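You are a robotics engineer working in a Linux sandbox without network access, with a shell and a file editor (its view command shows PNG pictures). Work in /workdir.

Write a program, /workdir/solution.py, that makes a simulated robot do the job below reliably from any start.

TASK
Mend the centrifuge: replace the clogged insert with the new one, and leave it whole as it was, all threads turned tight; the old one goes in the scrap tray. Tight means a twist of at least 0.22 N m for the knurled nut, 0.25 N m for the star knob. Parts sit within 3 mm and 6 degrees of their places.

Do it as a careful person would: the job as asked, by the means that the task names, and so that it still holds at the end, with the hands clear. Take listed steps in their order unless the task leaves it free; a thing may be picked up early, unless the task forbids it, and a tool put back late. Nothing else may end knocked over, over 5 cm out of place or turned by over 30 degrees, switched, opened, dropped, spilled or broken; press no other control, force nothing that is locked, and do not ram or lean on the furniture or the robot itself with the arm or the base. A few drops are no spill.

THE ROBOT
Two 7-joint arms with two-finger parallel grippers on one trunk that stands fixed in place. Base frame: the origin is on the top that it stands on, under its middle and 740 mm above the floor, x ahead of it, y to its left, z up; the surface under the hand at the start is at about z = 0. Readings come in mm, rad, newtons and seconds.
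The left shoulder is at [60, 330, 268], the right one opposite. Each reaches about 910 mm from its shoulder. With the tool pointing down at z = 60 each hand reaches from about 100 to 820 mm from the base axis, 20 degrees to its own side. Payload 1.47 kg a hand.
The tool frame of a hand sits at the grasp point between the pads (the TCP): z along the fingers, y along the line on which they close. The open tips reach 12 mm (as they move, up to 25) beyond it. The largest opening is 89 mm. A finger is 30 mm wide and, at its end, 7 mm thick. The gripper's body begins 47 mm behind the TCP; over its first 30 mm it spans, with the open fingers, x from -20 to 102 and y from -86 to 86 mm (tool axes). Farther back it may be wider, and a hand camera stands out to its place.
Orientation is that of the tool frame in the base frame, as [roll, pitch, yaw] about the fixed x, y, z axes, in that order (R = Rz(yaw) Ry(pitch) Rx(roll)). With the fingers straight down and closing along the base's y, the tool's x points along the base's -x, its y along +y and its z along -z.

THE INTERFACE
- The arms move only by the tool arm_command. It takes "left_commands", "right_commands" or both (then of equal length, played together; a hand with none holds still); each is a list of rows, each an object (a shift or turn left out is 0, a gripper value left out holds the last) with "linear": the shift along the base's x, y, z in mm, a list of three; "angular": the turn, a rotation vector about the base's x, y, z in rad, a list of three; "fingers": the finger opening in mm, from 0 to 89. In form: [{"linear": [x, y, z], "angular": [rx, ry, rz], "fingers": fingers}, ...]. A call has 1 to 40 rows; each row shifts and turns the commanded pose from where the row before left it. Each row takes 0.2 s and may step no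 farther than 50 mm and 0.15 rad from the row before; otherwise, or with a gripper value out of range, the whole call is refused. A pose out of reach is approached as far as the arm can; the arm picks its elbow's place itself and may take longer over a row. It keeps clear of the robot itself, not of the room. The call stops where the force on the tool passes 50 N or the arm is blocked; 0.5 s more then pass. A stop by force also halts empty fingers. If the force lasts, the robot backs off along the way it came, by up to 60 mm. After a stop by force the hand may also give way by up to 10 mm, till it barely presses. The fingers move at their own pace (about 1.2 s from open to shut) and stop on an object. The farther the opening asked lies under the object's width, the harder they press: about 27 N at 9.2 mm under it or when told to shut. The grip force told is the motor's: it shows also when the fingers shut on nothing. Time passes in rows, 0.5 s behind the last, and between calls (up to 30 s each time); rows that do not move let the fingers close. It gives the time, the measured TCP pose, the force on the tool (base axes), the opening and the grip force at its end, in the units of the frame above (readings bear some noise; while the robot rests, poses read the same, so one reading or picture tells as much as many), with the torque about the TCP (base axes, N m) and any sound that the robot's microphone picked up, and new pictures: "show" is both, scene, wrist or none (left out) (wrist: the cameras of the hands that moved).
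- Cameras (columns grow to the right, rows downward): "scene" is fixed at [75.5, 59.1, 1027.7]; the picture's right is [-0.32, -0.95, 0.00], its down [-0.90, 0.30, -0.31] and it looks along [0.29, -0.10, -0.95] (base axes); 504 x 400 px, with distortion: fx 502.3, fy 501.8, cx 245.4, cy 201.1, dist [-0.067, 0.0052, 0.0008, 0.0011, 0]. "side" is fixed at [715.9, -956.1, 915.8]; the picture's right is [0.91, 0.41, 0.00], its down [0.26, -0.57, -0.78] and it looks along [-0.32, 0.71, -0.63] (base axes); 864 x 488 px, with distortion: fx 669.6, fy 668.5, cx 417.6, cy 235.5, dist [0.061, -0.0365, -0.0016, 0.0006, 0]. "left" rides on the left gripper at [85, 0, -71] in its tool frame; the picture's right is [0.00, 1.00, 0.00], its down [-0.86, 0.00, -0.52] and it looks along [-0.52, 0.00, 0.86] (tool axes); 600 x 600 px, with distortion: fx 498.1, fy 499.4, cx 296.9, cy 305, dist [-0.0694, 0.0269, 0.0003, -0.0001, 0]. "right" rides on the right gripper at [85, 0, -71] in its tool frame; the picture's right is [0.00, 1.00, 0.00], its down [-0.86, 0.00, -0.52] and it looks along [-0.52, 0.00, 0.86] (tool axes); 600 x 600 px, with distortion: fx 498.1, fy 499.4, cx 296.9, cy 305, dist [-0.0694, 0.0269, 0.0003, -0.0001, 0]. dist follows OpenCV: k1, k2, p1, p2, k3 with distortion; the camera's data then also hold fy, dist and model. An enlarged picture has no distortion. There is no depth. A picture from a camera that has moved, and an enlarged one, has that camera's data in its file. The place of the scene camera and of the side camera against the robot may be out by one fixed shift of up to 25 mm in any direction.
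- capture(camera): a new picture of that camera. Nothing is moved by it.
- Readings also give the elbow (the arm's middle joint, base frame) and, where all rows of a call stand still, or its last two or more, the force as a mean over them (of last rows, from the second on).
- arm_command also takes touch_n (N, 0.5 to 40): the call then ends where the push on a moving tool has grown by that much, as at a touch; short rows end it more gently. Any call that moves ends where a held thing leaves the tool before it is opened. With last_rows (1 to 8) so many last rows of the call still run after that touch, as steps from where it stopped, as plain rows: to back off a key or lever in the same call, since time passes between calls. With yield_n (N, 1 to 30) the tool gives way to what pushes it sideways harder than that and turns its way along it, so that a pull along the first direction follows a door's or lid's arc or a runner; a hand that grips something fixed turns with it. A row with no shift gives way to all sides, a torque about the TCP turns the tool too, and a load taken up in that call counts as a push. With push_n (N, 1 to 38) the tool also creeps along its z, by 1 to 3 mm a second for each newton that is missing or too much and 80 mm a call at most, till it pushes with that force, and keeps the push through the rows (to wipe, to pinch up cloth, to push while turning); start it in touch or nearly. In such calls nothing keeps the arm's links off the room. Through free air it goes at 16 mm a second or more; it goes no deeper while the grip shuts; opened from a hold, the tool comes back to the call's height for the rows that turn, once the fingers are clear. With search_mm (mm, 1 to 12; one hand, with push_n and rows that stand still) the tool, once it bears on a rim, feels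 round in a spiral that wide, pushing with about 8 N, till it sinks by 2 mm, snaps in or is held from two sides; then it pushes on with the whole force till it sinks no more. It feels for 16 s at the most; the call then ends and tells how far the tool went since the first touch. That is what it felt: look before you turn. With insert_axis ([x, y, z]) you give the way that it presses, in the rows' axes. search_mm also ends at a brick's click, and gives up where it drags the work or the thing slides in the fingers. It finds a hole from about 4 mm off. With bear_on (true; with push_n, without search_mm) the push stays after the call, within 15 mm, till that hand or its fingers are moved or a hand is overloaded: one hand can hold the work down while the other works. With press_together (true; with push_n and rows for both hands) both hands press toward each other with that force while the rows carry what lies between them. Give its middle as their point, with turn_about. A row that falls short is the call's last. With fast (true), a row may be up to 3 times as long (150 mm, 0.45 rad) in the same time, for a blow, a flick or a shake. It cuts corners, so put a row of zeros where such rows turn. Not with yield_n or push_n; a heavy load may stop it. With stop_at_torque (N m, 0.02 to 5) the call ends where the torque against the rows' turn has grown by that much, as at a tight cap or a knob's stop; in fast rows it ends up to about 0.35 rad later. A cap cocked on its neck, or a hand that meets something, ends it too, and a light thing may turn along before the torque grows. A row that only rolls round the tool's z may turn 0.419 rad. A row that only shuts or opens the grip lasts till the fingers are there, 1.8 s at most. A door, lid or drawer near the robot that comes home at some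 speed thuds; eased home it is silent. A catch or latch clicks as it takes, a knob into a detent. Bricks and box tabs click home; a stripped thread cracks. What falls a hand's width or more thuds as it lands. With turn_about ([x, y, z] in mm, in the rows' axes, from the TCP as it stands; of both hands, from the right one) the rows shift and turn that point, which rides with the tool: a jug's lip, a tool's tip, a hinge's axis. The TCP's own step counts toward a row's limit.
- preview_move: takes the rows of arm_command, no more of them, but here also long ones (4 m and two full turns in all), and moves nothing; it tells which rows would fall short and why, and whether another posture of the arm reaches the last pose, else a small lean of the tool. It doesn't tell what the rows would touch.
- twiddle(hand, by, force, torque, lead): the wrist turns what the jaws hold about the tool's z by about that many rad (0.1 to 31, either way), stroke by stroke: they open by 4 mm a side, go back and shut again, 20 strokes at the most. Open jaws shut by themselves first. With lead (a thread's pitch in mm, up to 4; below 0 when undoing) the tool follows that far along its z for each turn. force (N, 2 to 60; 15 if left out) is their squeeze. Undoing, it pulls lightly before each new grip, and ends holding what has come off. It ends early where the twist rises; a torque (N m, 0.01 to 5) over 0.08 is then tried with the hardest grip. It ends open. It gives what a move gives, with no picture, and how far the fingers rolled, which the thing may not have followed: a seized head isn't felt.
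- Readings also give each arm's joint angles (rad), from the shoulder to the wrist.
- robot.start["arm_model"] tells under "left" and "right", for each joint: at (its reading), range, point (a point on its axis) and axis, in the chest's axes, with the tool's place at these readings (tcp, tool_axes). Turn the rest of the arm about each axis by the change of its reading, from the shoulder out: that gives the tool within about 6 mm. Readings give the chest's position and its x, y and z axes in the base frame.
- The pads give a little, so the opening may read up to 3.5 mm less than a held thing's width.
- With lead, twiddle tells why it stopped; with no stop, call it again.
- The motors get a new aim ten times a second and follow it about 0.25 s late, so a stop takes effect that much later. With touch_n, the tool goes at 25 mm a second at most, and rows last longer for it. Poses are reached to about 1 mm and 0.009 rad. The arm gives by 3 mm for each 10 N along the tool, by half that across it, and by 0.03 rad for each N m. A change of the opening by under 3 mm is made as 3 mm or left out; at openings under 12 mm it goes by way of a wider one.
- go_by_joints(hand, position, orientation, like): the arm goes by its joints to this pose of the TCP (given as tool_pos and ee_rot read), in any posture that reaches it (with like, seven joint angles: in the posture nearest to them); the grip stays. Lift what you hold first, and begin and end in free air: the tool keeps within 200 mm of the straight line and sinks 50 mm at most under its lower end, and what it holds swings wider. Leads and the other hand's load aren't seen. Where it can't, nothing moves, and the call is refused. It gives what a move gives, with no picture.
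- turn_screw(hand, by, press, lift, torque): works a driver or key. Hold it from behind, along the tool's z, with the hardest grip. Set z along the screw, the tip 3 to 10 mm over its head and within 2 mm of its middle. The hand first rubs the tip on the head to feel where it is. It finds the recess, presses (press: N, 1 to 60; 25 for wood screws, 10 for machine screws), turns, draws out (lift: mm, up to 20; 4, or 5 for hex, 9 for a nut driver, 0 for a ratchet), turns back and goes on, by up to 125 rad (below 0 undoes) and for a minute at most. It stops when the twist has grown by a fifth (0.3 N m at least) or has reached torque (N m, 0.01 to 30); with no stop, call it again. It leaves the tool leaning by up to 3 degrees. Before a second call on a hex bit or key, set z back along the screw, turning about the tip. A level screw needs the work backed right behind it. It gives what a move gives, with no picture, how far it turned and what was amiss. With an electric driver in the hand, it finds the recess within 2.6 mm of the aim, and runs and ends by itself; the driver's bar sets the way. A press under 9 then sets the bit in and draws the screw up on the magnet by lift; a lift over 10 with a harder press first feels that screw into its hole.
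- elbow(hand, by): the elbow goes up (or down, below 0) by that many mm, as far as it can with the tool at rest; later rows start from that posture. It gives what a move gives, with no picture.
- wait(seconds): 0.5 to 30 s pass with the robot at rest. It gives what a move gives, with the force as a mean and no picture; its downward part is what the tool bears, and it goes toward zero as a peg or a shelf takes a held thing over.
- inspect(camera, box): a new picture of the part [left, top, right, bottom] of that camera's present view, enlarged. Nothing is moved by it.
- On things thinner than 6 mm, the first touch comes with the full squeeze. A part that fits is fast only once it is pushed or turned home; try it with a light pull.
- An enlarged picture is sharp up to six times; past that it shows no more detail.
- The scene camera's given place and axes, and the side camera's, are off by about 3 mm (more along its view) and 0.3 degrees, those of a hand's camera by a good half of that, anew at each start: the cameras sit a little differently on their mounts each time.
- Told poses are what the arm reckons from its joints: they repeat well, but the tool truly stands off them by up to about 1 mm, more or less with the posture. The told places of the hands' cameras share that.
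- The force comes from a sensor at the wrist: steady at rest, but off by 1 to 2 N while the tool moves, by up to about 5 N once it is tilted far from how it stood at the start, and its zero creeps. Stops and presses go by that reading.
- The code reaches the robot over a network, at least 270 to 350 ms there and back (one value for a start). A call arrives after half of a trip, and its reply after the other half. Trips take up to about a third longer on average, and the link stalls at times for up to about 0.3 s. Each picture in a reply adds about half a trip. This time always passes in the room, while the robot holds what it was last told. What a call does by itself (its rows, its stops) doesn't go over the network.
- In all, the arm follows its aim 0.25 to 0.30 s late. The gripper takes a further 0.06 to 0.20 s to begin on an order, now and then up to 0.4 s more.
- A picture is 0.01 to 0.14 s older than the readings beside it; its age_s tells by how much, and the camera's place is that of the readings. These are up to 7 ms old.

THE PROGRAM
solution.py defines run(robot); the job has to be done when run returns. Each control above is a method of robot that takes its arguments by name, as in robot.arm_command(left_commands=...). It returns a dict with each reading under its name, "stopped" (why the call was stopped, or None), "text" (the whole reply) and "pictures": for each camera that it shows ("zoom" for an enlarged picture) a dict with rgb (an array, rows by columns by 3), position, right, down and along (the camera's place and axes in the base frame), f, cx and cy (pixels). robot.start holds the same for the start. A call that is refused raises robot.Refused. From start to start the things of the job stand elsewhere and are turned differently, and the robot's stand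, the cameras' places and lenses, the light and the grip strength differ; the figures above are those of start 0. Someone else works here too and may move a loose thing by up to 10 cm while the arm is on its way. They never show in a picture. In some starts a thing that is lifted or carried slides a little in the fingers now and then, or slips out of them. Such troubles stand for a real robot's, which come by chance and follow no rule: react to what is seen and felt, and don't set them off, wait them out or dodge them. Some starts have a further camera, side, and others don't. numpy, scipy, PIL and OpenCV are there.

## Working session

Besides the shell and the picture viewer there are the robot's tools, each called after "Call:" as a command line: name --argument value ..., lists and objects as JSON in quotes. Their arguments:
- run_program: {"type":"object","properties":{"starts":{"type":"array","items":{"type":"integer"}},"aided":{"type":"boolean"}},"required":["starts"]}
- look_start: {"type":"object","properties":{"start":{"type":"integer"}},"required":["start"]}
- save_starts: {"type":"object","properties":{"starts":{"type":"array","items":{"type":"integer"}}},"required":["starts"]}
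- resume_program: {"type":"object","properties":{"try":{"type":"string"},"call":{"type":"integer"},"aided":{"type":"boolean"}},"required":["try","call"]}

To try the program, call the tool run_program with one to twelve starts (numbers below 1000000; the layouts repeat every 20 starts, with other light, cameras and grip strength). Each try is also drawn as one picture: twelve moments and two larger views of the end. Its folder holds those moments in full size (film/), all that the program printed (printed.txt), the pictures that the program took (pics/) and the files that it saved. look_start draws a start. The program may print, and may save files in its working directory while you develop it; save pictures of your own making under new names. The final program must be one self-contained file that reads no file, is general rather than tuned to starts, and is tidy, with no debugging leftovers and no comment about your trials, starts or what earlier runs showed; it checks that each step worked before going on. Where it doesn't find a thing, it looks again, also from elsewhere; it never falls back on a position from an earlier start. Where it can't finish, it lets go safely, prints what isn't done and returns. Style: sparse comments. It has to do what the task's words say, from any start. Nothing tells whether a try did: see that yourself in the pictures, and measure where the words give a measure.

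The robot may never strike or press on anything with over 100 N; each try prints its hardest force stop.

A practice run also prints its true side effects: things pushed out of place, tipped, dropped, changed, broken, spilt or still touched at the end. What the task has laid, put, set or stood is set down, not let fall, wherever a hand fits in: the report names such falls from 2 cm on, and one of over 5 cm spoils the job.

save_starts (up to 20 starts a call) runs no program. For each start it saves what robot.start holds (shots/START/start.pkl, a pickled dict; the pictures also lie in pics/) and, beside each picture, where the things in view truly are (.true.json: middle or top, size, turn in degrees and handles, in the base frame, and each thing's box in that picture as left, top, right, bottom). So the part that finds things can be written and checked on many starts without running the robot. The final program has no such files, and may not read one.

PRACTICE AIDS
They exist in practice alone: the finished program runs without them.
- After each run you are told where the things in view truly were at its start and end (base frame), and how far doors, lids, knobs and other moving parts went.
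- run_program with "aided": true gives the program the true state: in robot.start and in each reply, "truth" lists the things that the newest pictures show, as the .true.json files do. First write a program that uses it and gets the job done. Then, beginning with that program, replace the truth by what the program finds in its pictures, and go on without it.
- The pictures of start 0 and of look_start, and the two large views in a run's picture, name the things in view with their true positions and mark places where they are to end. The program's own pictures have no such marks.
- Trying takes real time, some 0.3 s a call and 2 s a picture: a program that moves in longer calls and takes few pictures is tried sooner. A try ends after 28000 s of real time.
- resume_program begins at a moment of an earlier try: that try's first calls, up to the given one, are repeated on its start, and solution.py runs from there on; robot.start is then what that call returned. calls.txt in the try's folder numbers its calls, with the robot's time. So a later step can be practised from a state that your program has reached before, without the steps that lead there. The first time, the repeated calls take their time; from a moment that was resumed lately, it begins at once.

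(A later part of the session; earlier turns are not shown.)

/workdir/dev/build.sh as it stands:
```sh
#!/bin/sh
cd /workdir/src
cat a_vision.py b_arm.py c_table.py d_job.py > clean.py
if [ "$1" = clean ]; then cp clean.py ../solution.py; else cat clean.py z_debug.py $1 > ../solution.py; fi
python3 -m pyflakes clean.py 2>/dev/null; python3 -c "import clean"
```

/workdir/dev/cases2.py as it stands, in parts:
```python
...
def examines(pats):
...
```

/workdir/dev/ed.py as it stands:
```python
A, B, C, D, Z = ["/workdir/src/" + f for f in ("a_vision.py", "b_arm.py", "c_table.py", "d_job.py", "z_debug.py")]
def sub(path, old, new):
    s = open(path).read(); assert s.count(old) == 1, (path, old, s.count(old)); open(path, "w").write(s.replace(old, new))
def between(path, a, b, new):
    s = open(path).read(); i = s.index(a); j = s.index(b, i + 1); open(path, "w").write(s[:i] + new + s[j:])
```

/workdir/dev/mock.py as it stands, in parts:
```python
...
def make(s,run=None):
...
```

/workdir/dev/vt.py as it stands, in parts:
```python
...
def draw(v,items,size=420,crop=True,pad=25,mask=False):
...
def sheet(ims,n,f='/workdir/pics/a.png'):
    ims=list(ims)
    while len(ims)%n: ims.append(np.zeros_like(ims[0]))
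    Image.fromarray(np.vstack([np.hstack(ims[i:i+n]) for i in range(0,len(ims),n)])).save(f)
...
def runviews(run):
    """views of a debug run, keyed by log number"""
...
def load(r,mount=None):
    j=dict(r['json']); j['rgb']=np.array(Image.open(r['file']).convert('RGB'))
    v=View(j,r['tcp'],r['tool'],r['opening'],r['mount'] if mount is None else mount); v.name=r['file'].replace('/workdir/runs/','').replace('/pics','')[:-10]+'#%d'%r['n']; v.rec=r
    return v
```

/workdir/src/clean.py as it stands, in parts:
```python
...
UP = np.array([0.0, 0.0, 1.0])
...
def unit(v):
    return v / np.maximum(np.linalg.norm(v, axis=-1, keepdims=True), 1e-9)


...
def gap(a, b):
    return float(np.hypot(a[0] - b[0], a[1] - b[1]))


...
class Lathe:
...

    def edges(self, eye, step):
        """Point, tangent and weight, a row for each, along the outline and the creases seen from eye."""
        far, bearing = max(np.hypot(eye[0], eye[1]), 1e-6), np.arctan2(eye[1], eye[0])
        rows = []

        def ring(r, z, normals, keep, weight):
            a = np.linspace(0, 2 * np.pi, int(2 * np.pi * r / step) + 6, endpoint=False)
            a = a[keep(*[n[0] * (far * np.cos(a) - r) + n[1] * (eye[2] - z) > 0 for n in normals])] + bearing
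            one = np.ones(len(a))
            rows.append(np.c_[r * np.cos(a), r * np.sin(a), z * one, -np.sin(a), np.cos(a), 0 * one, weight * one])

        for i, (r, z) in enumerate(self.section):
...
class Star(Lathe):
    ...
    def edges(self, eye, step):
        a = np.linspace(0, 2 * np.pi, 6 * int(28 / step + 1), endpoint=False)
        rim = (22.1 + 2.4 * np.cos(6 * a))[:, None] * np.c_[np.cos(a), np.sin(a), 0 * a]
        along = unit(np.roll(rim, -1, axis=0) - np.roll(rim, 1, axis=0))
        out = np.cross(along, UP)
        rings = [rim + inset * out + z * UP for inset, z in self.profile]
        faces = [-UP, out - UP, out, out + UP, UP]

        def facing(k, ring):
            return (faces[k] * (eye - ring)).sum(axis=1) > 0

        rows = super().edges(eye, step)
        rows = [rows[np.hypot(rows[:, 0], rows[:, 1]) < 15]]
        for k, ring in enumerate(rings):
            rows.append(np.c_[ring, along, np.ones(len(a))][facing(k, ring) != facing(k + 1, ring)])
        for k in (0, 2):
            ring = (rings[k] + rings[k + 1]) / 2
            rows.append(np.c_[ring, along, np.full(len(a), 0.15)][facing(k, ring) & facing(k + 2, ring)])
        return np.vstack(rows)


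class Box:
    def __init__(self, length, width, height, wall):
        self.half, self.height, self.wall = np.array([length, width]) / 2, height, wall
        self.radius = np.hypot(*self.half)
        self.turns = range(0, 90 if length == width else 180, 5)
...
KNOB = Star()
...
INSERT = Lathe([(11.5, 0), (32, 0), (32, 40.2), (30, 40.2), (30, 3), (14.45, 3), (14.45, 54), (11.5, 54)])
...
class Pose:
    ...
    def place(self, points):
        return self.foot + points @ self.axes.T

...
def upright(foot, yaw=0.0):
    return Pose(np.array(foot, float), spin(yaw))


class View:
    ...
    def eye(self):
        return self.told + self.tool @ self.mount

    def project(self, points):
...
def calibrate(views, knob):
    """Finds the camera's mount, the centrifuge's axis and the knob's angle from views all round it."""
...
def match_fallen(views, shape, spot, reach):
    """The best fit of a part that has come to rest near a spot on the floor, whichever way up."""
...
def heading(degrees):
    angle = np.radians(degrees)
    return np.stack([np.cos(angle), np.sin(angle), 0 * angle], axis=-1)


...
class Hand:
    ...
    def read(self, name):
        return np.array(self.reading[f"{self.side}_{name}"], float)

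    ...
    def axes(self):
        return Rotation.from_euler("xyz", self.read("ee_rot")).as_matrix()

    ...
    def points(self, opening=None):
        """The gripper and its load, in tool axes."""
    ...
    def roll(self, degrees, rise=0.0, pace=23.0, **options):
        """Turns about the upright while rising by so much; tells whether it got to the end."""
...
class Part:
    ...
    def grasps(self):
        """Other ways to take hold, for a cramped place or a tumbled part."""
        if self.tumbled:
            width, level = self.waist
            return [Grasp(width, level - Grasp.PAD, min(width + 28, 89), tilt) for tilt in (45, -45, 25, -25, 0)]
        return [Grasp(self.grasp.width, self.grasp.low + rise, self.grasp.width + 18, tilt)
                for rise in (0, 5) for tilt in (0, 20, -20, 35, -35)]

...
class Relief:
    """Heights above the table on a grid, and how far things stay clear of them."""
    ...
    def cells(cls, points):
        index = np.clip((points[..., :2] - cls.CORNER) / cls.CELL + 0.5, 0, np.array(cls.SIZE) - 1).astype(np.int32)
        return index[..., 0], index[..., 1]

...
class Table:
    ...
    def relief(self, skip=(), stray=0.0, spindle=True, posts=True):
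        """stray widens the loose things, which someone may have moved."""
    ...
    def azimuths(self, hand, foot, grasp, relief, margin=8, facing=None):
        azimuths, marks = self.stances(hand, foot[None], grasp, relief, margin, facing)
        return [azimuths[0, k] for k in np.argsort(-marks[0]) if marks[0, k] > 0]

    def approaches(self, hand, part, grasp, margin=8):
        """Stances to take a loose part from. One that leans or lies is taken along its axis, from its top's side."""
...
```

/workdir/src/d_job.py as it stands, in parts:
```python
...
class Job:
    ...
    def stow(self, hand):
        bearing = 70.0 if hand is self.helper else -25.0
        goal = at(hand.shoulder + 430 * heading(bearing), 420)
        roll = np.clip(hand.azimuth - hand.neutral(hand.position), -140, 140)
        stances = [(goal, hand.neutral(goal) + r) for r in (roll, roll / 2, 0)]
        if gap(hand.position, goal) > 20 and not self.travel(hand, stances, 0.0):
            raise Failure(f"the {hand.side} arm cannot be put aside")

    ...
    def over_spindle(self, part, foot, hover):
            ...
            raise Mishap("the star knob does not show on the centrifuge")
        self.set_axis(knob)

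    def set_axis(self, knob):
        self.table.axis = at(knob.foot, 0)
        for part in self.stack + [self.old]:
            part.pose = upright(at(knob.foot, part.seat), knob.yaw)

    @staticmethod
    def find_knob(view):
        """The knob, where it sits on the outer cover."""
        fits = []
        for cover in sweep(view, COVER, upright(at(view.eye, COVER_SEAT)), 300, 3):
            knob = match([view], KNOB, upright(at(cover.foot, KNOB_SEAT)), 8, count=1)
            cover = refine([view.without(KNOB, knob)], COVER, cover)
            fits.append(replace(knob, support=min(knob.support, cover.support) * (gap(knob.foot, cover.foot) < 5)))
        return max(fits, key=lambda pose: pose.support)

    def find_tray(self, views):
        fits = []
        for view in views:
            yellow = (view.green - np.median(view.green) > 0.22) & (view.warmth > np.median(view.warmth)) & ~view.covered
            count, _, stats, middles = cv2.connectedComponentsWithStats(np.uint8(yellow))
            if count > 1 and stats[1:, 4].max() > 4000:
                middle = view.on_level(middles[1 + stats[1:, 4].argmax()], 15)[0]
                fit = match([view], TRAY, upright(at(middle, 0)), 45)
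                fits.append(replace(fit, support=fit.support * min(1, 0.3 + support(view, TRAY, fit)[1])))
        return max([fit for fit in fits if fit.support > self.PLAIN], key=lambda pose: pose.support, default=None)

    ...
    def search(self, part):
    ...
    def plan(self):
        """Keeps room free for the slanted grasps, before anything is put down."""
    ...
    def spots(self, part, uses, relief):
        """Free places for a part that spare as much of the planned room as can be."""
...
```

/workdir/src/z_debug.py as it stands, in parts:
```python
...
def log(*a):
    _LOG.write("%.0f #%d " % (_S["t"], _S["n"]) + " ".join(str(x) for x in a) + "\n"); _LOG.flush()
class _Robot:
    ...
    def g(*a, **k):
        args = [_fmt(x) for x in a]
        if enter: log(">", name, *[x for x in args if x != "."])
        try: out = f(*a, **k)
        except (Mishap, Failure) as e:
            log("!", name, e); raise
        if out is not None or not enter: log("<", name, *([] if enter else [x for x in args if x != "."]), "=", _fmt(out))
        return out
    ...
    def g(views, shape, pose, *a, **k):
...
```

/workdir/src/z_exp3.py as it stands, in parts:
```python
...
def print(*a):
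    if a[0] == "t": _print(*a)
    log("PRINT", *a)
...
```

```bash
cd /workdir/dev; cat > state.py <<'EOF'
from mock import *
import re
def state(run,upto):
    s=int(run.split('start')[1])%20
    r,j=make(s,'/workdir/runs/'+run); T=j.table; j.stow(j.helper); j.over_spindle(j.stack[0],T.axis,55); j.plan()
    P={p.name:p for p in j.parts}; last=None
    for l in open('/workdir/runs/%s/log.txt'%run):
        w=l.split()
        if len(w)<3 or not w[1].startswith('#'): continue
        if int(w[1][1:])>upto: break
        m=re.search(r'< (examine|find_on_spindle) (\D+?) (\[.*?\] )?= P\((\[.*?\]) y(\S+) l(\S+) s(\S+)\)',l)
        if m: last=(last or [])+[(np.array(eval(m.group(4))),float(m.group(5)),float(m.group(7)))]
        m=re.search(r'TELL (put|found) (\D+) est (\[.*?\]) l(\S+) s(\S+)',l)
        if m:
            p=P[m.group(2)]; c=np.array(eval(m.group(3))); lean=float(m.group(4))
            if m.group(1)=='put' or lean<3: p.pose=upright(c-p.shape.height/2*UP)
            else:
                foot,yaw,_=min(last,key=lambda e:abs(e[2]-float(m.group(5)))); z=unit(c-foot); x=unit(heading(yaw)-z*(heading(yaw)@z)+1e-6)
                p.pose=Pose(foot,np.c_[x,np.cross(z,x),z])
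            last=None
        m=re.search(r'< find_tray = P\((\[.*?\]) y(\S+) ',l)
        if m: T.tray=upright(eval(m.group(1)),float(m.group(2)))
    return r,j,P
def picture(j,part,extra=()):
    h=j.table.relief().heights; im=cv2.applyColorMap(np.uint8(np.clip(np.sqrt(h)*14,0,255)),cv2.COLORMAP_VIRIDIS)[...,::-1].copy()
    c=Relief.cells(part.pose.foot); t=Relief.cells(part.pose.place(part.shape.height*UP)); cv2.line(im,(int(c[1]),int(c[0])),(int(t[1]),int(t[0])),(255,0,0)); im[t[0]-1:t[0]+2,t[1]-1:t[1]+2]=255
    return cv2.resize(im[30:230,30:310][::-1,::-1],None,fx=1.6,fy=1.6,interpolation=cv2.INTER_NEAREST)
CASES=[('025_start3',414,'new insert'),('025_start6',408,'rotor cover'),('025_start7',322,'clogged insert'),('025_start9',189,'outer cover'),('025_start13',280,'rotor cover'),('025_start2',90,'star knob'),('025_start5',261,'rotor cover'),('025_start16',314,'separator cone'),('025_start16',671,'clogged insert')]
if __name__=='__main__':
    ims=[]
    for run,n,name in CASES:
        r,j,P=state(run,n); p=P[name]; T=j.table; ims.append(picture(j,p)); print(run,name,p.pose.axes[:,2].round(2))
        for hand in (j.hand,j.helper):
            print('  ',hand.side,[(g.tilt,len(T.approaches(hand,p,g,4)),len(T.azimuths(hand,p.foot(g),g,T.relief([p]),4)),len(T.azimuths(hand,p.foot(g),g,Relief(),4)),len(j.spots(p,[(hand,g),(j.hand,p.grasp)],T.relief([p])))) for g in p.grasps()])
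    sheet(ims,3)
EOF
python3 state.py
```

```text
025_start3 new insert [ 0.96 -0.26  0.  ]
   right [(45, 0, 2, 18, 3), (-45, 0, 5, 21, 4), (25, 0, 2, 21, 4), (-25, 0, 0, 21, 3), (0, 0, 0, 21, 2)]
   left [(45, 0, 5, 21, 4), (-45, 0, 5, 21, 4), (25, 0, 5, 21, 3), (-25, 0, 0, 21, 2), (0, 0, 0, 21, 3)]
025_start6 rotor cover [0.53 0.85 0.01]
   right [(45, 0, 1, 21, 11), (-45, 0, 5, 21, 12), (25, 0, 2, 21, 12), (-25, 0, 0, 21, 12), (0, 0, 0, 21, 3)]
   left [(45, 0, 2, 10, 1), (-45, 0, 4, 13, 1), (25, 0, 5, 12, 1), (-25, 0, 0, 15, 1), (0, 0, 0, 21, 1)]
025_start7 clogged insert [-0.98  0.2   0.  ]
   right [(45, 0, 2, 21, 69), (-45, 0, 6, 20, 69), (25, 0, 5, 21, 69), (-25, 0, 5, 21, 69), (0, 0, 10, 21, 68)]
   left [(45, 0, 1, 6, 7), (-45, 0, 3, 9, 7), (25, 0, 3, 4, 12), (-25, 0, 6, 7, 12), (0, 0, 0, 0, 12)]
025_start9 outer cover [1.   0.04 0.  ]
   right [(45, 0, 5, 10, 63), (-45, 0, 6, 13, 63), (25, 0, 6, 12, 63), (-25, 0, 6, 15, 63), (0, 0, 8, 21, 63)]
   left [(45, 0, 0, 0, 3), (-45, 0, 0, 0, 3), (25, 0, 0, 0, 3), (-25, 0, 0, 0, 3), (0, 0, 0, 0, 3)]
025_start13 rotor cover [ 0.96 -0.29 -0.  ]
   right [(45, 0, 0, 21, 33), (-45, 0, 0, 21, 40), (25, 0, 0, 21, 38), (-25, 0, 0, 21, 40), (0, 0, 0, 21, 42)]
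   left [(45, 0, 0, 0, 5), (-45, 0, 0, 0, 5), (25, 0, 0, 0, 5), (-25, 0, 0, 0, 5), (0, 0, 0, 0, 5)]
025_start2 star knob [-0.    0.02 -1.  ]
   right [(45, 0, 0, 4, 86), (-45, 0, 0, 7, 88), (25, 0, 0, 2, 93), (-25, 0, 0, 5, 96), (0, 0, 0, 0, 95)]
   left [(45, 0, 0, 10, 10), (-45, 0, 0, 13, 10), (25, 0, 0, 10, 11), (-25, 0, 0, 13, 12), (0, 0, 0, 21, 12)]
025_start5 rotor cover [-0.79  0.62  0.01]
   right [(45, 0, 0, 8, 117), (-45, 0, 0, 11, 117), (25, 0, 0, 8, 117), (-25, 0, 0, 11, 117), (0, 0, 0, 0, 117)]
   left [(45, 0, 0, 0, 1), (-45, 0, 0, 0, 1), (25, 0, 0, 0, 1), (-25, 0, 0, 0, 1), (0, 0, 0, 0, 1)]
025_start16 separator cone [-0.34 -0.27  0.9 ]
   right [(45, 0, 0, 21, 25), (-45, 0, 0, 21, 30), (25, 0, 0, 21, 29), (-25, 0, 0, 21, 30), (0, 0, 0, 21, 29)]
   left [(45, 0, 0, 14, 12), (-45, 0, 0, 17, 14), (25, 0, 0, 21, 16), (-25, 0, 0, 21, 16), (0, 0, 0, 21, 16)]
025_start16 clogged insert [0.99 0.11 0.  ]
   right [(45, 0, 1, 16, 5), (-45, 0, 5, 19, 5), (25, 0, 5, 21, 5), (-25, 0, 5, 21, 5), (0, 0, 6, 21, 5)]
   left [(45, 0, 0, 10, 5), (-45, 0, 3, 13, 5), (25, 0, 1, 10, 5), (-25, 0, 4, 13, 4), (0, 0, 5, 21, 2)]
```

View /workdir/pics/a.png

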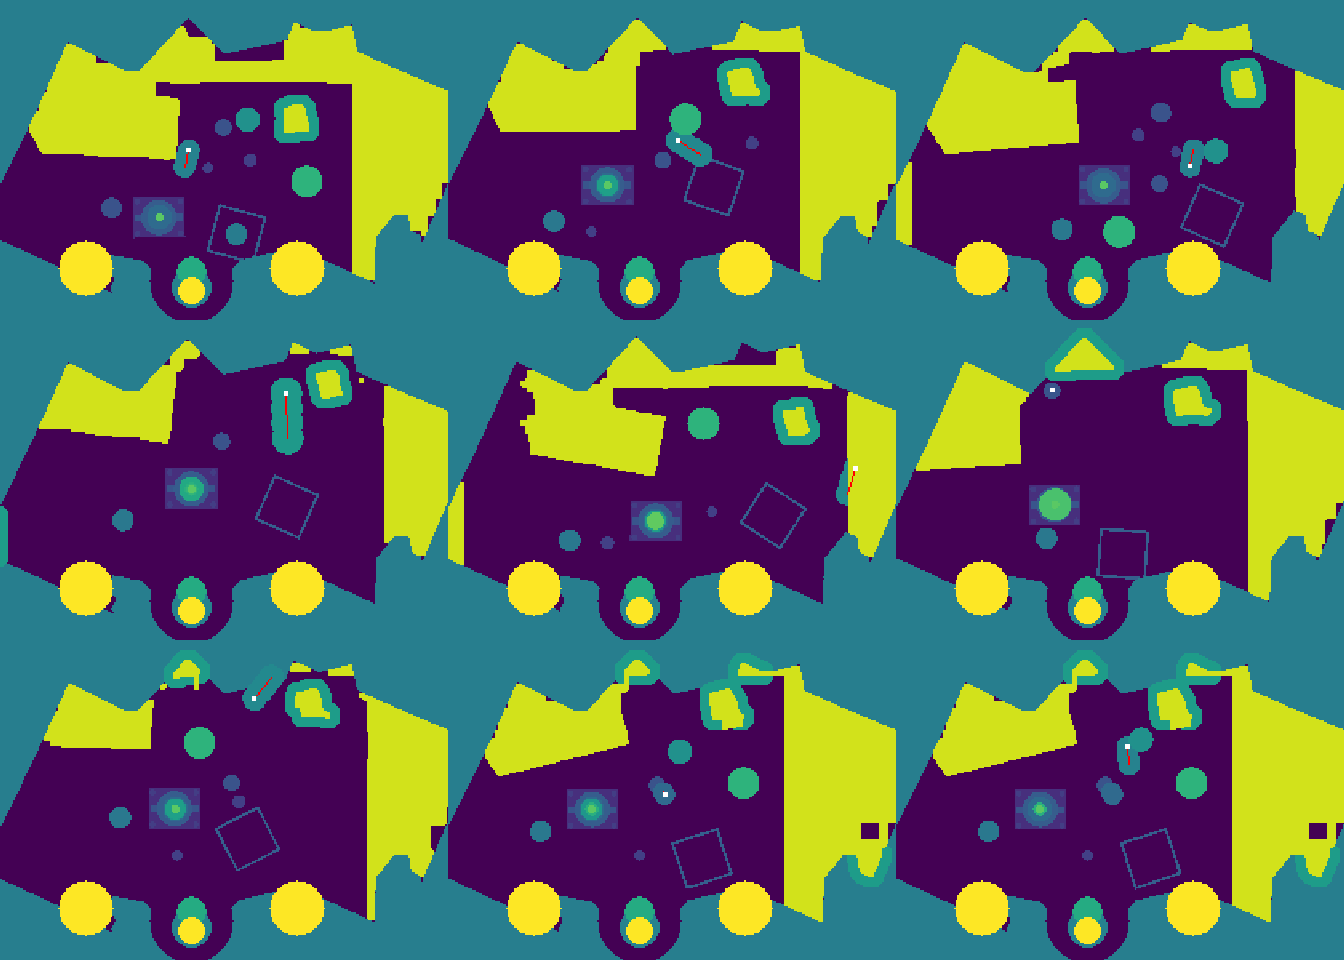

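```bash
cd /workdir/dev; for a in "13 78 144" "19 307 376" "6 78 152"; do set -- $a; echo "== $1"; awk -v a=$2 -v b=$3 '{n=substr($2,2)+0} n>=a && n<=b' ../runs/025_start$1/log.txt | grep "fallen\|examine" | grep "truth \[(\|examine" | cut -c1-170 | head -12; done; cat > t34.py <<'EOF'
from vt import *
ims=[]
for run,n0,n1,place,shape,early in (('025_start13',78,144,(449,-182,21),KNOB,0),('025_start19',307,376,(226,-274,32),INSERT,0),('025_start6',78,152,(417,-96,21),KNOB,0)):
    d,V=runviews(run); k=0
    for n in sorted(V):
        if n0<=n<=n1 and k<6:
            v=load(V[n]); px=v.project(np.array(place,float))
            if (px>20).all() and (px<580).all():
                im=draw(v,[(shape,upright(np.array(place)-[0,0,11]))],230,pad=70); 
                ims.append(draw(v,[],230) if 0 else cv2.resize(np.uint8(255*(cv2.getRectSubPix(v.rgb,(160,160),tuple(map(float,px)))/255)**0.7),(230,230))[::-1,::-1].copy()); cv2.putText(ims[-1],'%s #%d z%.0f'%(run[4:],n,v.eye[2]),(2,12),0,0.4,(255,255,0)); k+=1
    while len(ims)%6: ims.append(np.zeros_like(ims[0]))
sheet(ims,6)
EOF
python3 t34.py
```

```text
== 13
223 #93    fallen 1 [443.0, -178.0, 0.0] P([445.64, -190.21, 20.39] y16 l89 s0.48) truth [([442.0, -178.0, 21.0], 90)]
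242 #101    fallen 2 [443.0, -180.0, 0.0] P([445.4, -188.76, 22.25] y17 l89 s0.47) truth [([442.0, -178.0, 21.0], 90)]
242 #101 < examine star knob [442.9, -179.6, 20.6] = P([445.4, -188.76, 22.25] y17 l89 s0.47)
251 #105    fallen 1 [442.0, -177.0, 0.0] P([441.91, -190.29, 22.37] y-156 l92 s0.41) truth [([442.0, -178.0, 21.0], 90)]
266 #110    fallen 1 [437.0, -180.0, 0.0] P([435.9, -162.98, 21.02] y2 l86 s0.59) truth [([442.0, -178.0, 21.0], 90)]
304 #127 < examine star knob [658.8, 157.5, 11.0] = P([677.46, 179.25, 20.75] y96 l83 s0.25)
== 19
702 #323    fallen 1 [218.0, -259.0, 0.0] P([233.27, -248.92, 30.55] y-106 l89 s0.47) truth [([226.0, -274.0, 32.0], 90)]
717 #332    fallen 2 [225.0, -275.0, 0.0] P([233.94, -248.37, 32.0] y-95 l90 s0.39) truth [([226.0, -274.0, 32.0], 90)]
717 #332 < examine clogged insert [225.2, -274.7, 30.9] = P([233.94, -248.37, 32.0] y-95 l90 s0.39)
725 #336    fallen 1 [217.0, -274.0, 0.0] P([234.94, -250.36, 31.8] y-106 l84 s0.38) truth [([226.0, -274.0, 32.0], 90)]
740 #341    fallen 1 [228.0, -271.0, 0.0] P([234.23, -248.49, 33.01] y72 l91 s0.57) truth [([226.0, -274.0, 32.0], 90)]
760 #350 < examine clogged insert [104.9, -344.4, 34.1] = P([114.38, -316.26, 18.49] y180 l36 s0.17)
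== 6
208 #88    fallen 1 [400.0, -97.0, 0.0] P([419.88, -110.4, 22.17] y15 l90 s0.56) truth [([417.0, -96.0, 21.0], 90)]
225 #96    fallen 2 [417.0, -100.0, 0.0] P([416.44, -84.42, 22.05] y-172 l89 s0.55) truth [([417.0, -96.0, 21.0], 90)]
225 #96 < examine star knob [417.2, -99.7, 22.2] = P([416.44, -84.42, 22.05] y-172 l89 s0.55)
234 #100    fallen 1 [418.0, -98.0, 0.0] P([415.92, -85.25, 14.46] y-42 l60 s0.50) truth [([417.0, -96.0, 21.0], 90)]
246 #104    fallen 1 [418.0, -98.0, 0.0] P([416.81, -83.83, 20.92] y-173 l89 s0.41) truth [([417.0, -96.0, 21.0], 90)]
298 #126 < examine star knob [724.7, 320.6, 11.0] = P([700.13, 316.69, 22.08] y-150 l180 s0.00)
363 #152 < examine star knob [378.3, -717.4, 11.0] = P([380.46, -712.41, 1.79] y-29 l9 s0.36)
```

View /workdir/pics/a.png

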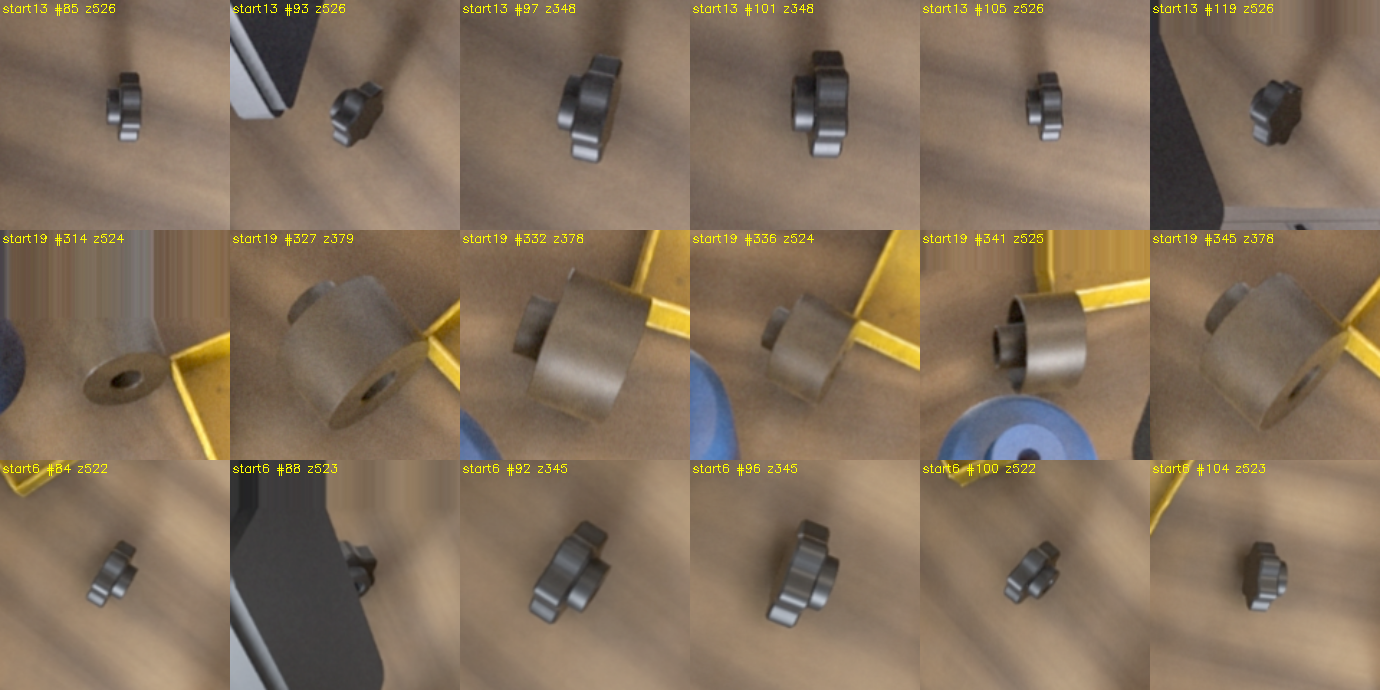

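```bash
cd /workdir/dev; cat > /tmp/x.py <<'EOF'
from ed import *
sub(A,'''    def edges(self, eye, step):
        a = np.linspace(0, 2 * np.pi, 6 * int(28 / step + 1), endpoint=False)
        rim = (22.1 + 2.4 * np.cos(6 * a))[:, None] * np.c_[np.cos(a), np.sin(a), 0 * a]
''','''    @staticmethod
    def lobes(angle):
        return 22.1 + 2.4 * np.cos(6 * angle)

    def hides(self, points, eye):
        x, y, z = np.moveaxis(points[:, None] + np.arange(2.0, 50)[:, None] * unit(eye - points)[:, None], -1, 0)
        limit = np.where(z > 9.6, self.lobes(np.arctan2(y, x)), 12.5) - 0.8
        return ((np.hypot(x, y) < limit) & (z > 0.5) & (z < 21.2) & ((np.hypot(x, y) > 7) | (z > 16.5))).any(axis=1)

    def edges(self, eye, step):
        a = np.linspace(0, 2 * np.pi, 6 * int(28 / step + 1), endpoint=False)
        rim = self.lobes(a)[:, None] * np.c_[np.cos(a), np.sin(a), 0 * a]
''')
sub(A,'''            rows.append(np.c_[ring, along, np.full(len(a), 0.15)][facing(k, ring) & facing(k + 2, ring)])
        return np.vstack(rows)
''','''            rows.append(np.c_[ring, along, np.full(len(a), 0.15)][facing(k, ring) & facing(k + 2, ring)])
        front = facing(2, rings[1])
        crests = rim[(front != np.roll(front, 1)) & (np.hypot(*rim[:, :2].T) > 22)]
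        rows += [np.c_[crests + z * UP, np.tile([0, 0, 1, 1], (len(crests), 1))]
                 for z in np.arange(10.5, 20.5, step / np.hypot(*unit(eye)[:2]).clip(0.1))]
        rows = np.vstack(rows)
        return rows[~self.hides(rows[:, :3], eye)]
''')
EOF
PYTHONPATH=. python3 /tmp/x.py; ./build.sh; cat > t35.py <<'EOF'
from vt import *
import cases2
from multiprocessing import Pool
D=[c for c in pickle.load(open('cases2.pkl','rb')) if c['shape']=='KNOB']+[c for c in cases2.examines(['025']) if c['shape']=='KNOB']
def fit(c):
    vs=[load(r) for r in c['recs']]; s=KNOB; return match_fallen(vs,s,c['spot'],10+0.6*s.radius)
if __name__=='__main__':
    out=[];ims=[]
    for c,p in zip(D,Pool(2).map(fit,D,2)):
        t=c['truth']; near=t and gap(t['centre'],c['spot'])<45
        out.append((t['tilt'] if near else -1,round(p.support,2),round(p.lean)))
        if near and t['tilt']==90 or near and len(ims)<4: ims.append(draw(load(c['recs'][0]),[(KNOB,p)],230,pad=20))
    print(sorted(out)); sheet(ims[:18],6)
EOF
time python3 t35.py
```

```text
[(-1, np.float64(0.0), 180), (-1, np.float32(0.19), 95), (-1, np.float32(0.23), 173), (-1, np.float32(0.25), 93), (-1, np.float32(0.28), 87), (-1, np.float32(0.3), 175), (-1, np.float32(0.36), 90), (-1, np.float32(0.45), 173), (-1, np.float32(0.81), 7), (0, np.float32(0.75), 3), (0, np.float32(0.75), 4), (0, np.float32(0.76), 3), (0, np.float32(0.76), 4), (0, np.float32(0.76), 10), (0, np.float32(0.77), 4), (0, np.float32(0.77), 4), (0, np.float32(0.78), 4), (0, np.float32(0.78), 7), (0, np.float32(0.79), 5), (0, np.float32(0.82), 3), (0, np.float32(0.82), 3), (0, np.float32(0.83), 10), (0, np.float32(0.84), 3), (0, np.float32(0.86), 4), (0, np.float32(0.9), 3), (0, np.float32(0.93), 3), (0, np.float32(0.95), 4), (90, np.float32(0.61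), 90), (90, np.float32(0.62), 90), (90, np.float32(0.64), 90), (90, np.float32(0.67), 93), (90, np.float32(0.74), 90), (171, np.float32(0.76), 170), (180, 0.0, 0), (180, np.float32(0.59), 176), (180, np.float32(0.68), 175), (180, np.float32(0.69), 177), (180, np.float32(0.7), 178), (180, np.float32(0.7), 178), (180, np.float32(0.72), 176), (180, np.float32(0.73), 177), (180, np.float32(0.75), 178), (180, np.float32(0.75), 179), (180, np.float32(0.78), 178), (180, np.float32(0.79), 179), (180, np.float32(0.8), 178), (180, np.float32(0.8), 179), (180, np.float32(0.81), 178), (180, np.float32(0.82), 177), (180, np.float32(0.83), 178), (180, np.float32(0.84), 177), (180, np.float32(0.85), 179), (180, np.float32(0.86), 179), (180, np.float32(0.86), 179)]
real	1m49.909s
user	3m29.390s
sys	0m1.485s
```

View /workdir/pics/a.png

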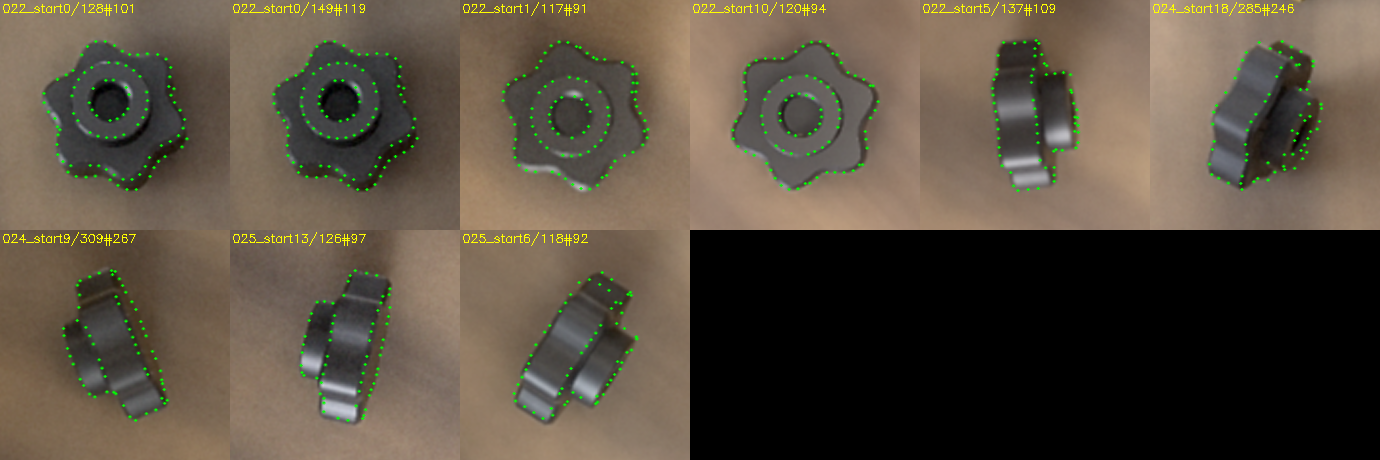

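```bash
cd /workdir/dev; cat > t36.py <<'EOF'
from vt import *
import re
from multiprocessing import Pool
def one(run):
    d,V=runviews(run); L=open('/workdir/runs/%s/log.txt'%run).read()
    m=re.search(r'#(\d+) < calibrate .*= P\((\[.*?\]) y(\S+) l\S+ s(\S+)\)',L); n=int(m.group(1)); keys=[k for k in sorted(V) if k<=n][-3:]
    mount=np.zeros(3); vs=[load(V[k],mount) for k in keys]; old=np.array(eval(m.group(2)))
    k=calibrate(vs,upright(old+[1.5,-1,0],float(m.group(3))+2))
    return run,(k.foot-old).round(2),(mount-d['mount']).round(2),round(k.yaw-float(m.group(3)),1),round(k.support,2),m.group(4)
if __name__=='__main__':
    for x in Pool(2).map(one,[os.path.basename(f) for f in sorted(glob.glob('/workdir/runs/023*'))]): print(*x)
EOF
python3 t36.py; awk '{n=substr($2,2)+0} n>=182 && n<=204' ../runs/025_start1/log.txt | cut -c1-260 | awk '{k=$0; sub(/^[0-9]+ #[0-9]+ /,"",k); k=substr(k,1,60); if(k!=p) print; p=k}' | head -24; for a in "9 150 165" "19 122 150" "3 126 150"; do set -- $a; echo "== $1"; awk -v a=$2 -v b=$3 '{n=substr($2,2)+0} n>=a && n<=b' ../runs/025_start$1/log.txt | grep "sight\|truth\|send\|PRINT\|TELL" | grep -v "rest<" | cut -c1-150; done
```

```text
023_start60 [-0.  0.  0.] [ 0.01 -0.01 -0.02] -0.1 0.83 0.80
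023_start63 [-0.05  0.    0.  ] [ 0.02 -0.02  0.02] 0.4 0.79 0.78
023_start67 [0.02 0.01 0.  ] [ 0.02 -0.03  0.01] -0.0 0.82 0.82
023_start69 [ 0. -0.  0.] [ 0.   -0.01 -0.01] 0.1 0.83 0.82
023_start70 [-0. -0.  0.] [ 0.02 -0.   -0.02] 0.1 0.79 0.79
023_start71 [-0.   -0.01  0.  ] [ 0.02 -0.01 -0.02] 0.1 0.83 0.80
023_start72 [-0. -0.  0.] [ 0.02  0.01 -0.04] 0.1 0.82 0.79
023_start73 [-0. -0.  0.] [ 0.01 -0.01 -0.01] -0.0 0.82 0.82
023_start75 [0.01 0.01 0.  ] [ 0.02 -0.01 -0.03] 0.0 0.84 0.83
023_start76 [0.37 0.01 0.  ] [ 0.29  0.35 -0.22] -0.2 0.53 0.58
023_start77 [-0.01  0.    0.  ] [ 0. -0. -0.] 0.0 0.77 0.76
023_start78 [-0.    0.02  0.  ] [ 0.02 -0.01  0.  ] 0.1 0.82 0.81
404 #182   r send<follow<_follow2 18 [666.4, -2.8, 217.7] q7 -119 F [-0.6, 0.3, -4.1] Tz -0.04 w 41.3 25.2  
404 #183    sight_load COVER P([753.45, 1.81, 93.11] y-177 l30 s0.71) d [-66.48, -2.87, -116.53]
404 #183       truth outer cover err [0.5, -0.3, 0.3]
404 #183 ! pick_up the outer cover has swung in the fingers
404 #183 ! shift the outer cover has swung in the fingers
404 #183 ! set_free the outer cover has swung in the fingers
404 #183 ! park the outer cover has swung in the fingers
404 #183 PRINT the outer cover has swung in the fingers; looking again
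404 #183 > recover outer cover
407 #184   r send<feel<back_off 2 [666.2, -3.3, 242.7] q7 -122 F [-0.3, 0.2, -4.2] Tz -0.03 w 41.3 25.8  
407 #185   preview right hand would fall short: row 5, 6, 7, 8, 9, 10, 11, 12 (row 5: the arm is stretched; short by 5.0 mm and 0.227 rad; another posture of the arm reaches the last pose)
407 #186   preview right hand would fall short: row 5, 6, 7, 8, 9 (row 5: the arm is stretched; short by 6.0 mm and 0.122 rad; another posture of the arm reaches the last pose)
407 #187   preview right hand would fall short: row 6, 7 (row 6: the arm is stretched; short by 14.0 mm and 0.209 rad; another posture of the arm reaches the last pose)
407 #188   preview right hand would fall short: row 5, 6, 7, 8, 9, 10, 11, 12, 13 (row 5: the arm is stretched; short by 9.0 mm and 0.227 rad; another posture of the arm reaches the last pose)
407 #189   preview right hand would fall short: row 5, 6, 7, 8, 9 (row 5: the arm is stretched; short by 5.0 mm and 0.087 rad; another posture of the arm reaches the last pose)
407 #190   preview right hand would fall short: row 6, 7 (row 6: the arm is stretched; short by 12.0 mm and 0.175 rad; another posture of the arm reaches the last pose)
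407 #191   preview right hand would fall short: row 4, 5, 6, 7, 8, 9, 10, 11, 12 (row 4: the arm is stretched; short by 7.0 mm and 0.087 rad; another posture of the arm reaches the last pose)
407 #192   preview right hand would fall short: row 5, 6, 7, 8, 9 (row 5: the arm is stretched; short by 17.0 mm and 0.244 rad; another posture of the arm reaches the last pose)
407 #193   preview right hand would fall short: row 6 (row 6: the arm is stretched; short by 23.0 mm and 0.262 rad; another posture of the arm reaches the last pose)
407 #194   preview right hand would fall short: row 5, 6, 7, 8, 9, 10, 11, 12 (row 5: the arm is stretched; short by 5.0 mm and 0.227 rad; another posture of the arm reaches the last pose)
407 #195   preview right hand would fall short: row 5, 6, 7, 8, 9 (row 5: the arm is stretched; short by 6.0 mm and 0.122 rad; another posture of the arm reaches the last pose)
407 #196   preview right hand would fall short: row 6, 7 (row 6: the arm is stretched; short by 14.0 mm and 0.209 rad; another posture of the arm reaches the last pose)
407 #197   preview right hand would fall short: row 5, 6, 7, 8, 9, 10, 11, 12, 13 (row 5: the arm is stretched; short by 9.0 mm and 0.227 rad; another posture of the arm reaches the last pose)
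407 #198   preview right hand would fall short: row 5, 6, 7, 8, 9 (row 5: the arm is stretched; short by 5.0 mm and 0.087 rad; another posture of the arm reaches the last pose)
== 9
318 #150   r send<fingers<close_on 1 [646.7, -209.2, 56.8] q7 -57 F [-0.5, 0.7, 0.0] Tz -0.05 w 41.4 27.9  
323 #151   r send<follow<_follow2 18 [646.6, -209.4, 217.6] q7 -81 F [-0.6, 0.7, -3.5] Tz -0.02 w 41.0 27.9  
323 #152    sight_load COVER P([715.9, -259.89, 91.7] y143 l29 s0.68) d [-53.25, 41.02, -116.73]
323 #152       truth outer cover err [0.3, -0.7, 0.4]
323 #152 PRINT the outer cover has swung in the fingers; looking again
326 #153   r send<feel<back_off 2 [646.0, -209.6, 242.6] q7 -85 F [-0.3, 0.4, -3.8] Tz -0.01 w 41.0 28.1  
334 #155   r send<follow<_follow2 31 [610.8, -216.5, 420.3] q7 1 F [-0.5, 0.6, -3.3] Tz -0.06 w 41.0 28.1  
341 #159   r send<follow<_follow2 15 [527.2, -299.5, 198.3] q7 -3 F [-0.2, 1.0, -3.2] Tz 0.02 w 41.0 27.6  
341 #160    sight_load COVER P([457.13, -302.97, 57.47] y4 l25 s0.82) d [-57.68, -1.97, 10.99]
341 #160       truth outer cover err [-0.5, -0.5, -0.5]
341 #160 PRINT the outer cover has swung in the fingers; looking again
345 #161   r send<feel<back_off 2 [527.2, -299.8, 222.3] q7 -2 F [-0.9, -0.2, -3.2] Tz 0.0 w 41.0 27.8  
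348 #163   r send<follow<_follow2 15 [491.6, -302.5, 222.9] q7 8 F [0.1, 0.4, 0.2] Tz -0.03 w 0.0 12.1 stopped in row 8 (right hand): the held thing l
348 #163 PRINT the outer cover slipped out of the fingers; looking again
350 #164   r send<fingers<back_off 1 [491.6, -302.5, 222.7] q7 7 F [-0.5, 0.4, 0.4] Tz -0.03 w 69.2 0.1  
352 #165   r send<feel<back_off 2 [491.5, -302.2, 248.4] q7 7 F [-0.6, 0.6, 0.1] Tz -0.05 w 69.2 0.1  
== 19
276 #122   r send<fingers<close_on 1 [388.5, -138.1, 56.5] q7 35 F [0.1, -0.5, 0.8] Tz 0.04 w 41.6 28.4  
280 #123   r send<follow<_follow2 18 [388.3, -138.3, 218.7] q7 66 F [0.1, -0.4, -3.7] Tz 0.04 w 41.2 27.2  
280 #124    sight_load COVER P([383.0, -47.55, 97.52] y-85 l32 s0.81) d [6.51, -61.66, -113.86]
280 #124       truth outer cover err [-0.1, 0.5, 0.5]
280 #124 PRINT the outer cover has swung in the fingers; looking again
284 #125   r send<feel<back_off 2 [388.8, -138.3, 242.6] q7 69 F [0.0, -0.7, -3.3] Tz 0.02 w 41.2 27.4  
291 #127   r send<follow<_follow2 29 [357.2, -157.1, 420.2] q7 3 F [0.1, -0.4, -3.0] Tz 0.04 w 41.2 27.6  
298 #131   r send<follow<_follow2 15 [526.3, -98.8, 196.4] q7 -2 F [0.4, -0.4, -2.9] Tz -0.02 w 41.2 27.3  
298 #132    sight_load COVER P([469.45, -127.05, 57.92] y27 l23 s0.39) d [-44.57, -23.88, 12.44]
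298 #132       truth outer cover err [-3.1, -0.8, 3.9]
303 #133   r send<feel<set_down 12 [526.8, -99.4, 159.6] q7 -2 F [0.2, 0.1, -1.5] Tz 0.0 w 41.2 27.3 stopped in row 5 (right hand): the force on the t
303 #134    sight_load COVER P([467.86, -126.33, 21.15] y27 l24 s0.37) d [-46.19, -21.81, 12.41]
303 #134       truth outer cover err [-3.5, -0.6, 3.4]
303 #134 PRINT something is under the outer cover; looking again
308 #135   r send<feel<back_off 2 [527.1, -99.1, 184.7] q7 -2 F [0.4, 0.0, -3.2] Tz 0.0 w 41.2 28.3  
312 #137   r send<follow<_follow2 15 [465.4, -129.2, 419.8] q7 3 F [0.3, -0.2, -3.0] Tz 0.04 w 41.2 28.2  
320 #141   r send<follow<_follow2 18 [326.9, -349.9, 197.2] q7 8 F [0.2, -0.6, -3.2] Tz -0.02 w 41.2 28.0  
320 #142    sight_load COVER P([262.78, -342.37, 56.08] y-4 l23 s0.80) d [-51.07, 4.4, 9.76]
320 #142       truth outer cover err [-0.9, 0.4, 1.0]
320 #142 PRINT the outer cover has swung in the fingers; looking again
324 #143   r send<feel<back_off 2 [326.4, -350.0, 222.2] q7 8 F [0.2, -0.2, -3.3] Tz -0.01 w 41.2 28.3  
328 #145   r send<follow<_follow2 14 [309.5, -349.0, 419.5] q7 12 F [-0.7, -0.1, -3.4] Tz 0.03 w 41.2 27.6  
336 #150   r send<follow<_follow2 11 [324.6, -350.2, 201.3] q7 12 F [-0.3, -0.1, -3.0] Tz 0.0 w 41.2 27.8  
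== 3
277 #126   r send<fingers<close_on 1 [476.0, -126.2, 56.1] q7 18 F [0.0, 0.3, -0.1] Tz 0.04 w 41.7 27.0  
282 #127   r send<follow<_follow2 18 [476.2, -126.4, 217.3] q7 23 F [-0.2, 0.5, -3.9] Tz 0.03 w 41.7 27.8  
282 #128    sight_load COVER P([325.18, -109.6, 181.98] y12 l79 s0.58) d [-1.77, 1.23, -26.55]
282 #128       truth outer cover err [-5.1, 1.6, 2.5]
282 #128 PRINT the outer cover has swung in the fingers; looking again
285 #129   r send<feel<back_off 2 [476.1, -126.0, 243.0] q7 24 F [-0.2, 0.4, -4.2] Tz 0.03 w 41.7 27.5  
290 #131   r send<follow<_follow2 16 [443.4, -142.8, 419.0] q7 3 F [-0.8, 1.0, -3.0] Tz -0.1 w 41.7 27.3  
300 #135   r send<follow<_follow2 33 [328.7, -368.1, 202.0] q7 145 F [-0.3, 1.5, -4.4] Tz 0.1 w 41.7 27.1  
300 #136    sight_load COVER P([312.77, -394.72, 44.66] y-110 l10 s0.62) d [-14.39, -20.86, -1.45]
300 #136       truth outer cover err [-3.9, -6.0, -8.9]
300 #136 PRINT the outer cover has swung in the fingers; looking again
304 #137   r send<feel<back_off 2 [328.5, -367.8, 227.4] q7 142 F [-0.2, 1.2, -4.3] Tz 0.08 w 41.7 27.6  
311 #139   r send<follow<_follow2 30 [308.1, -365.3, 420.2] q7 18 F [-1.0, 0.8, -3.2] Tz -0.06 w 41.7 26.7  
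322 #144   r send<follow<_follow2 29 [327.7, -369.3, 206.6] q7 127 F [-0.4, 1.1, -4.2] Tz 0.08 w 41.7 27.1  
322 #145    sight_load COVER P([324.05, -370.42, 46.9] y-110 l1 s0.72) d [0.11, -0.1, 0.62]
322 #145       truth outer cover err [-3.0, -5.0, -9.6]
328 #146   r send<feel<set_down 12 [327.6, -370.0, 154.7] q7 135 F [-0.4, 1.0, -2.0] Tz 0.05 w 41.7 27.4  
330 #147   r send<fingers<release 1 [327.3, -370.0, 153.7] q7 135 F [-0.4, 0.8, -0.6] Tz 0.07 w 70.0 0.1  
330 #148    sight COVER P([326.16, -365.94, 0.0] y-110 l0 s0.13) d [2.55, 5.37, 0.0]
330 #148       truth outer cover err [-3.8, -5.9, -0.5]
330 #148 PRINT the outer cover is not where it was; looking again
332 #149   r send<fingers<back_off 1 [327.3, -370.0, 153.7] q7 135 F [-0.4, 0.9, -0.6] Tz 0.07 w 70.0 0.1  
334 #150   r send<feel<back_off 2 [327.3, -369.6, 179.0] q7 131 F [-0.2, 1.1, -0.8] Tz 0.06 w 70.0 0.1  
```

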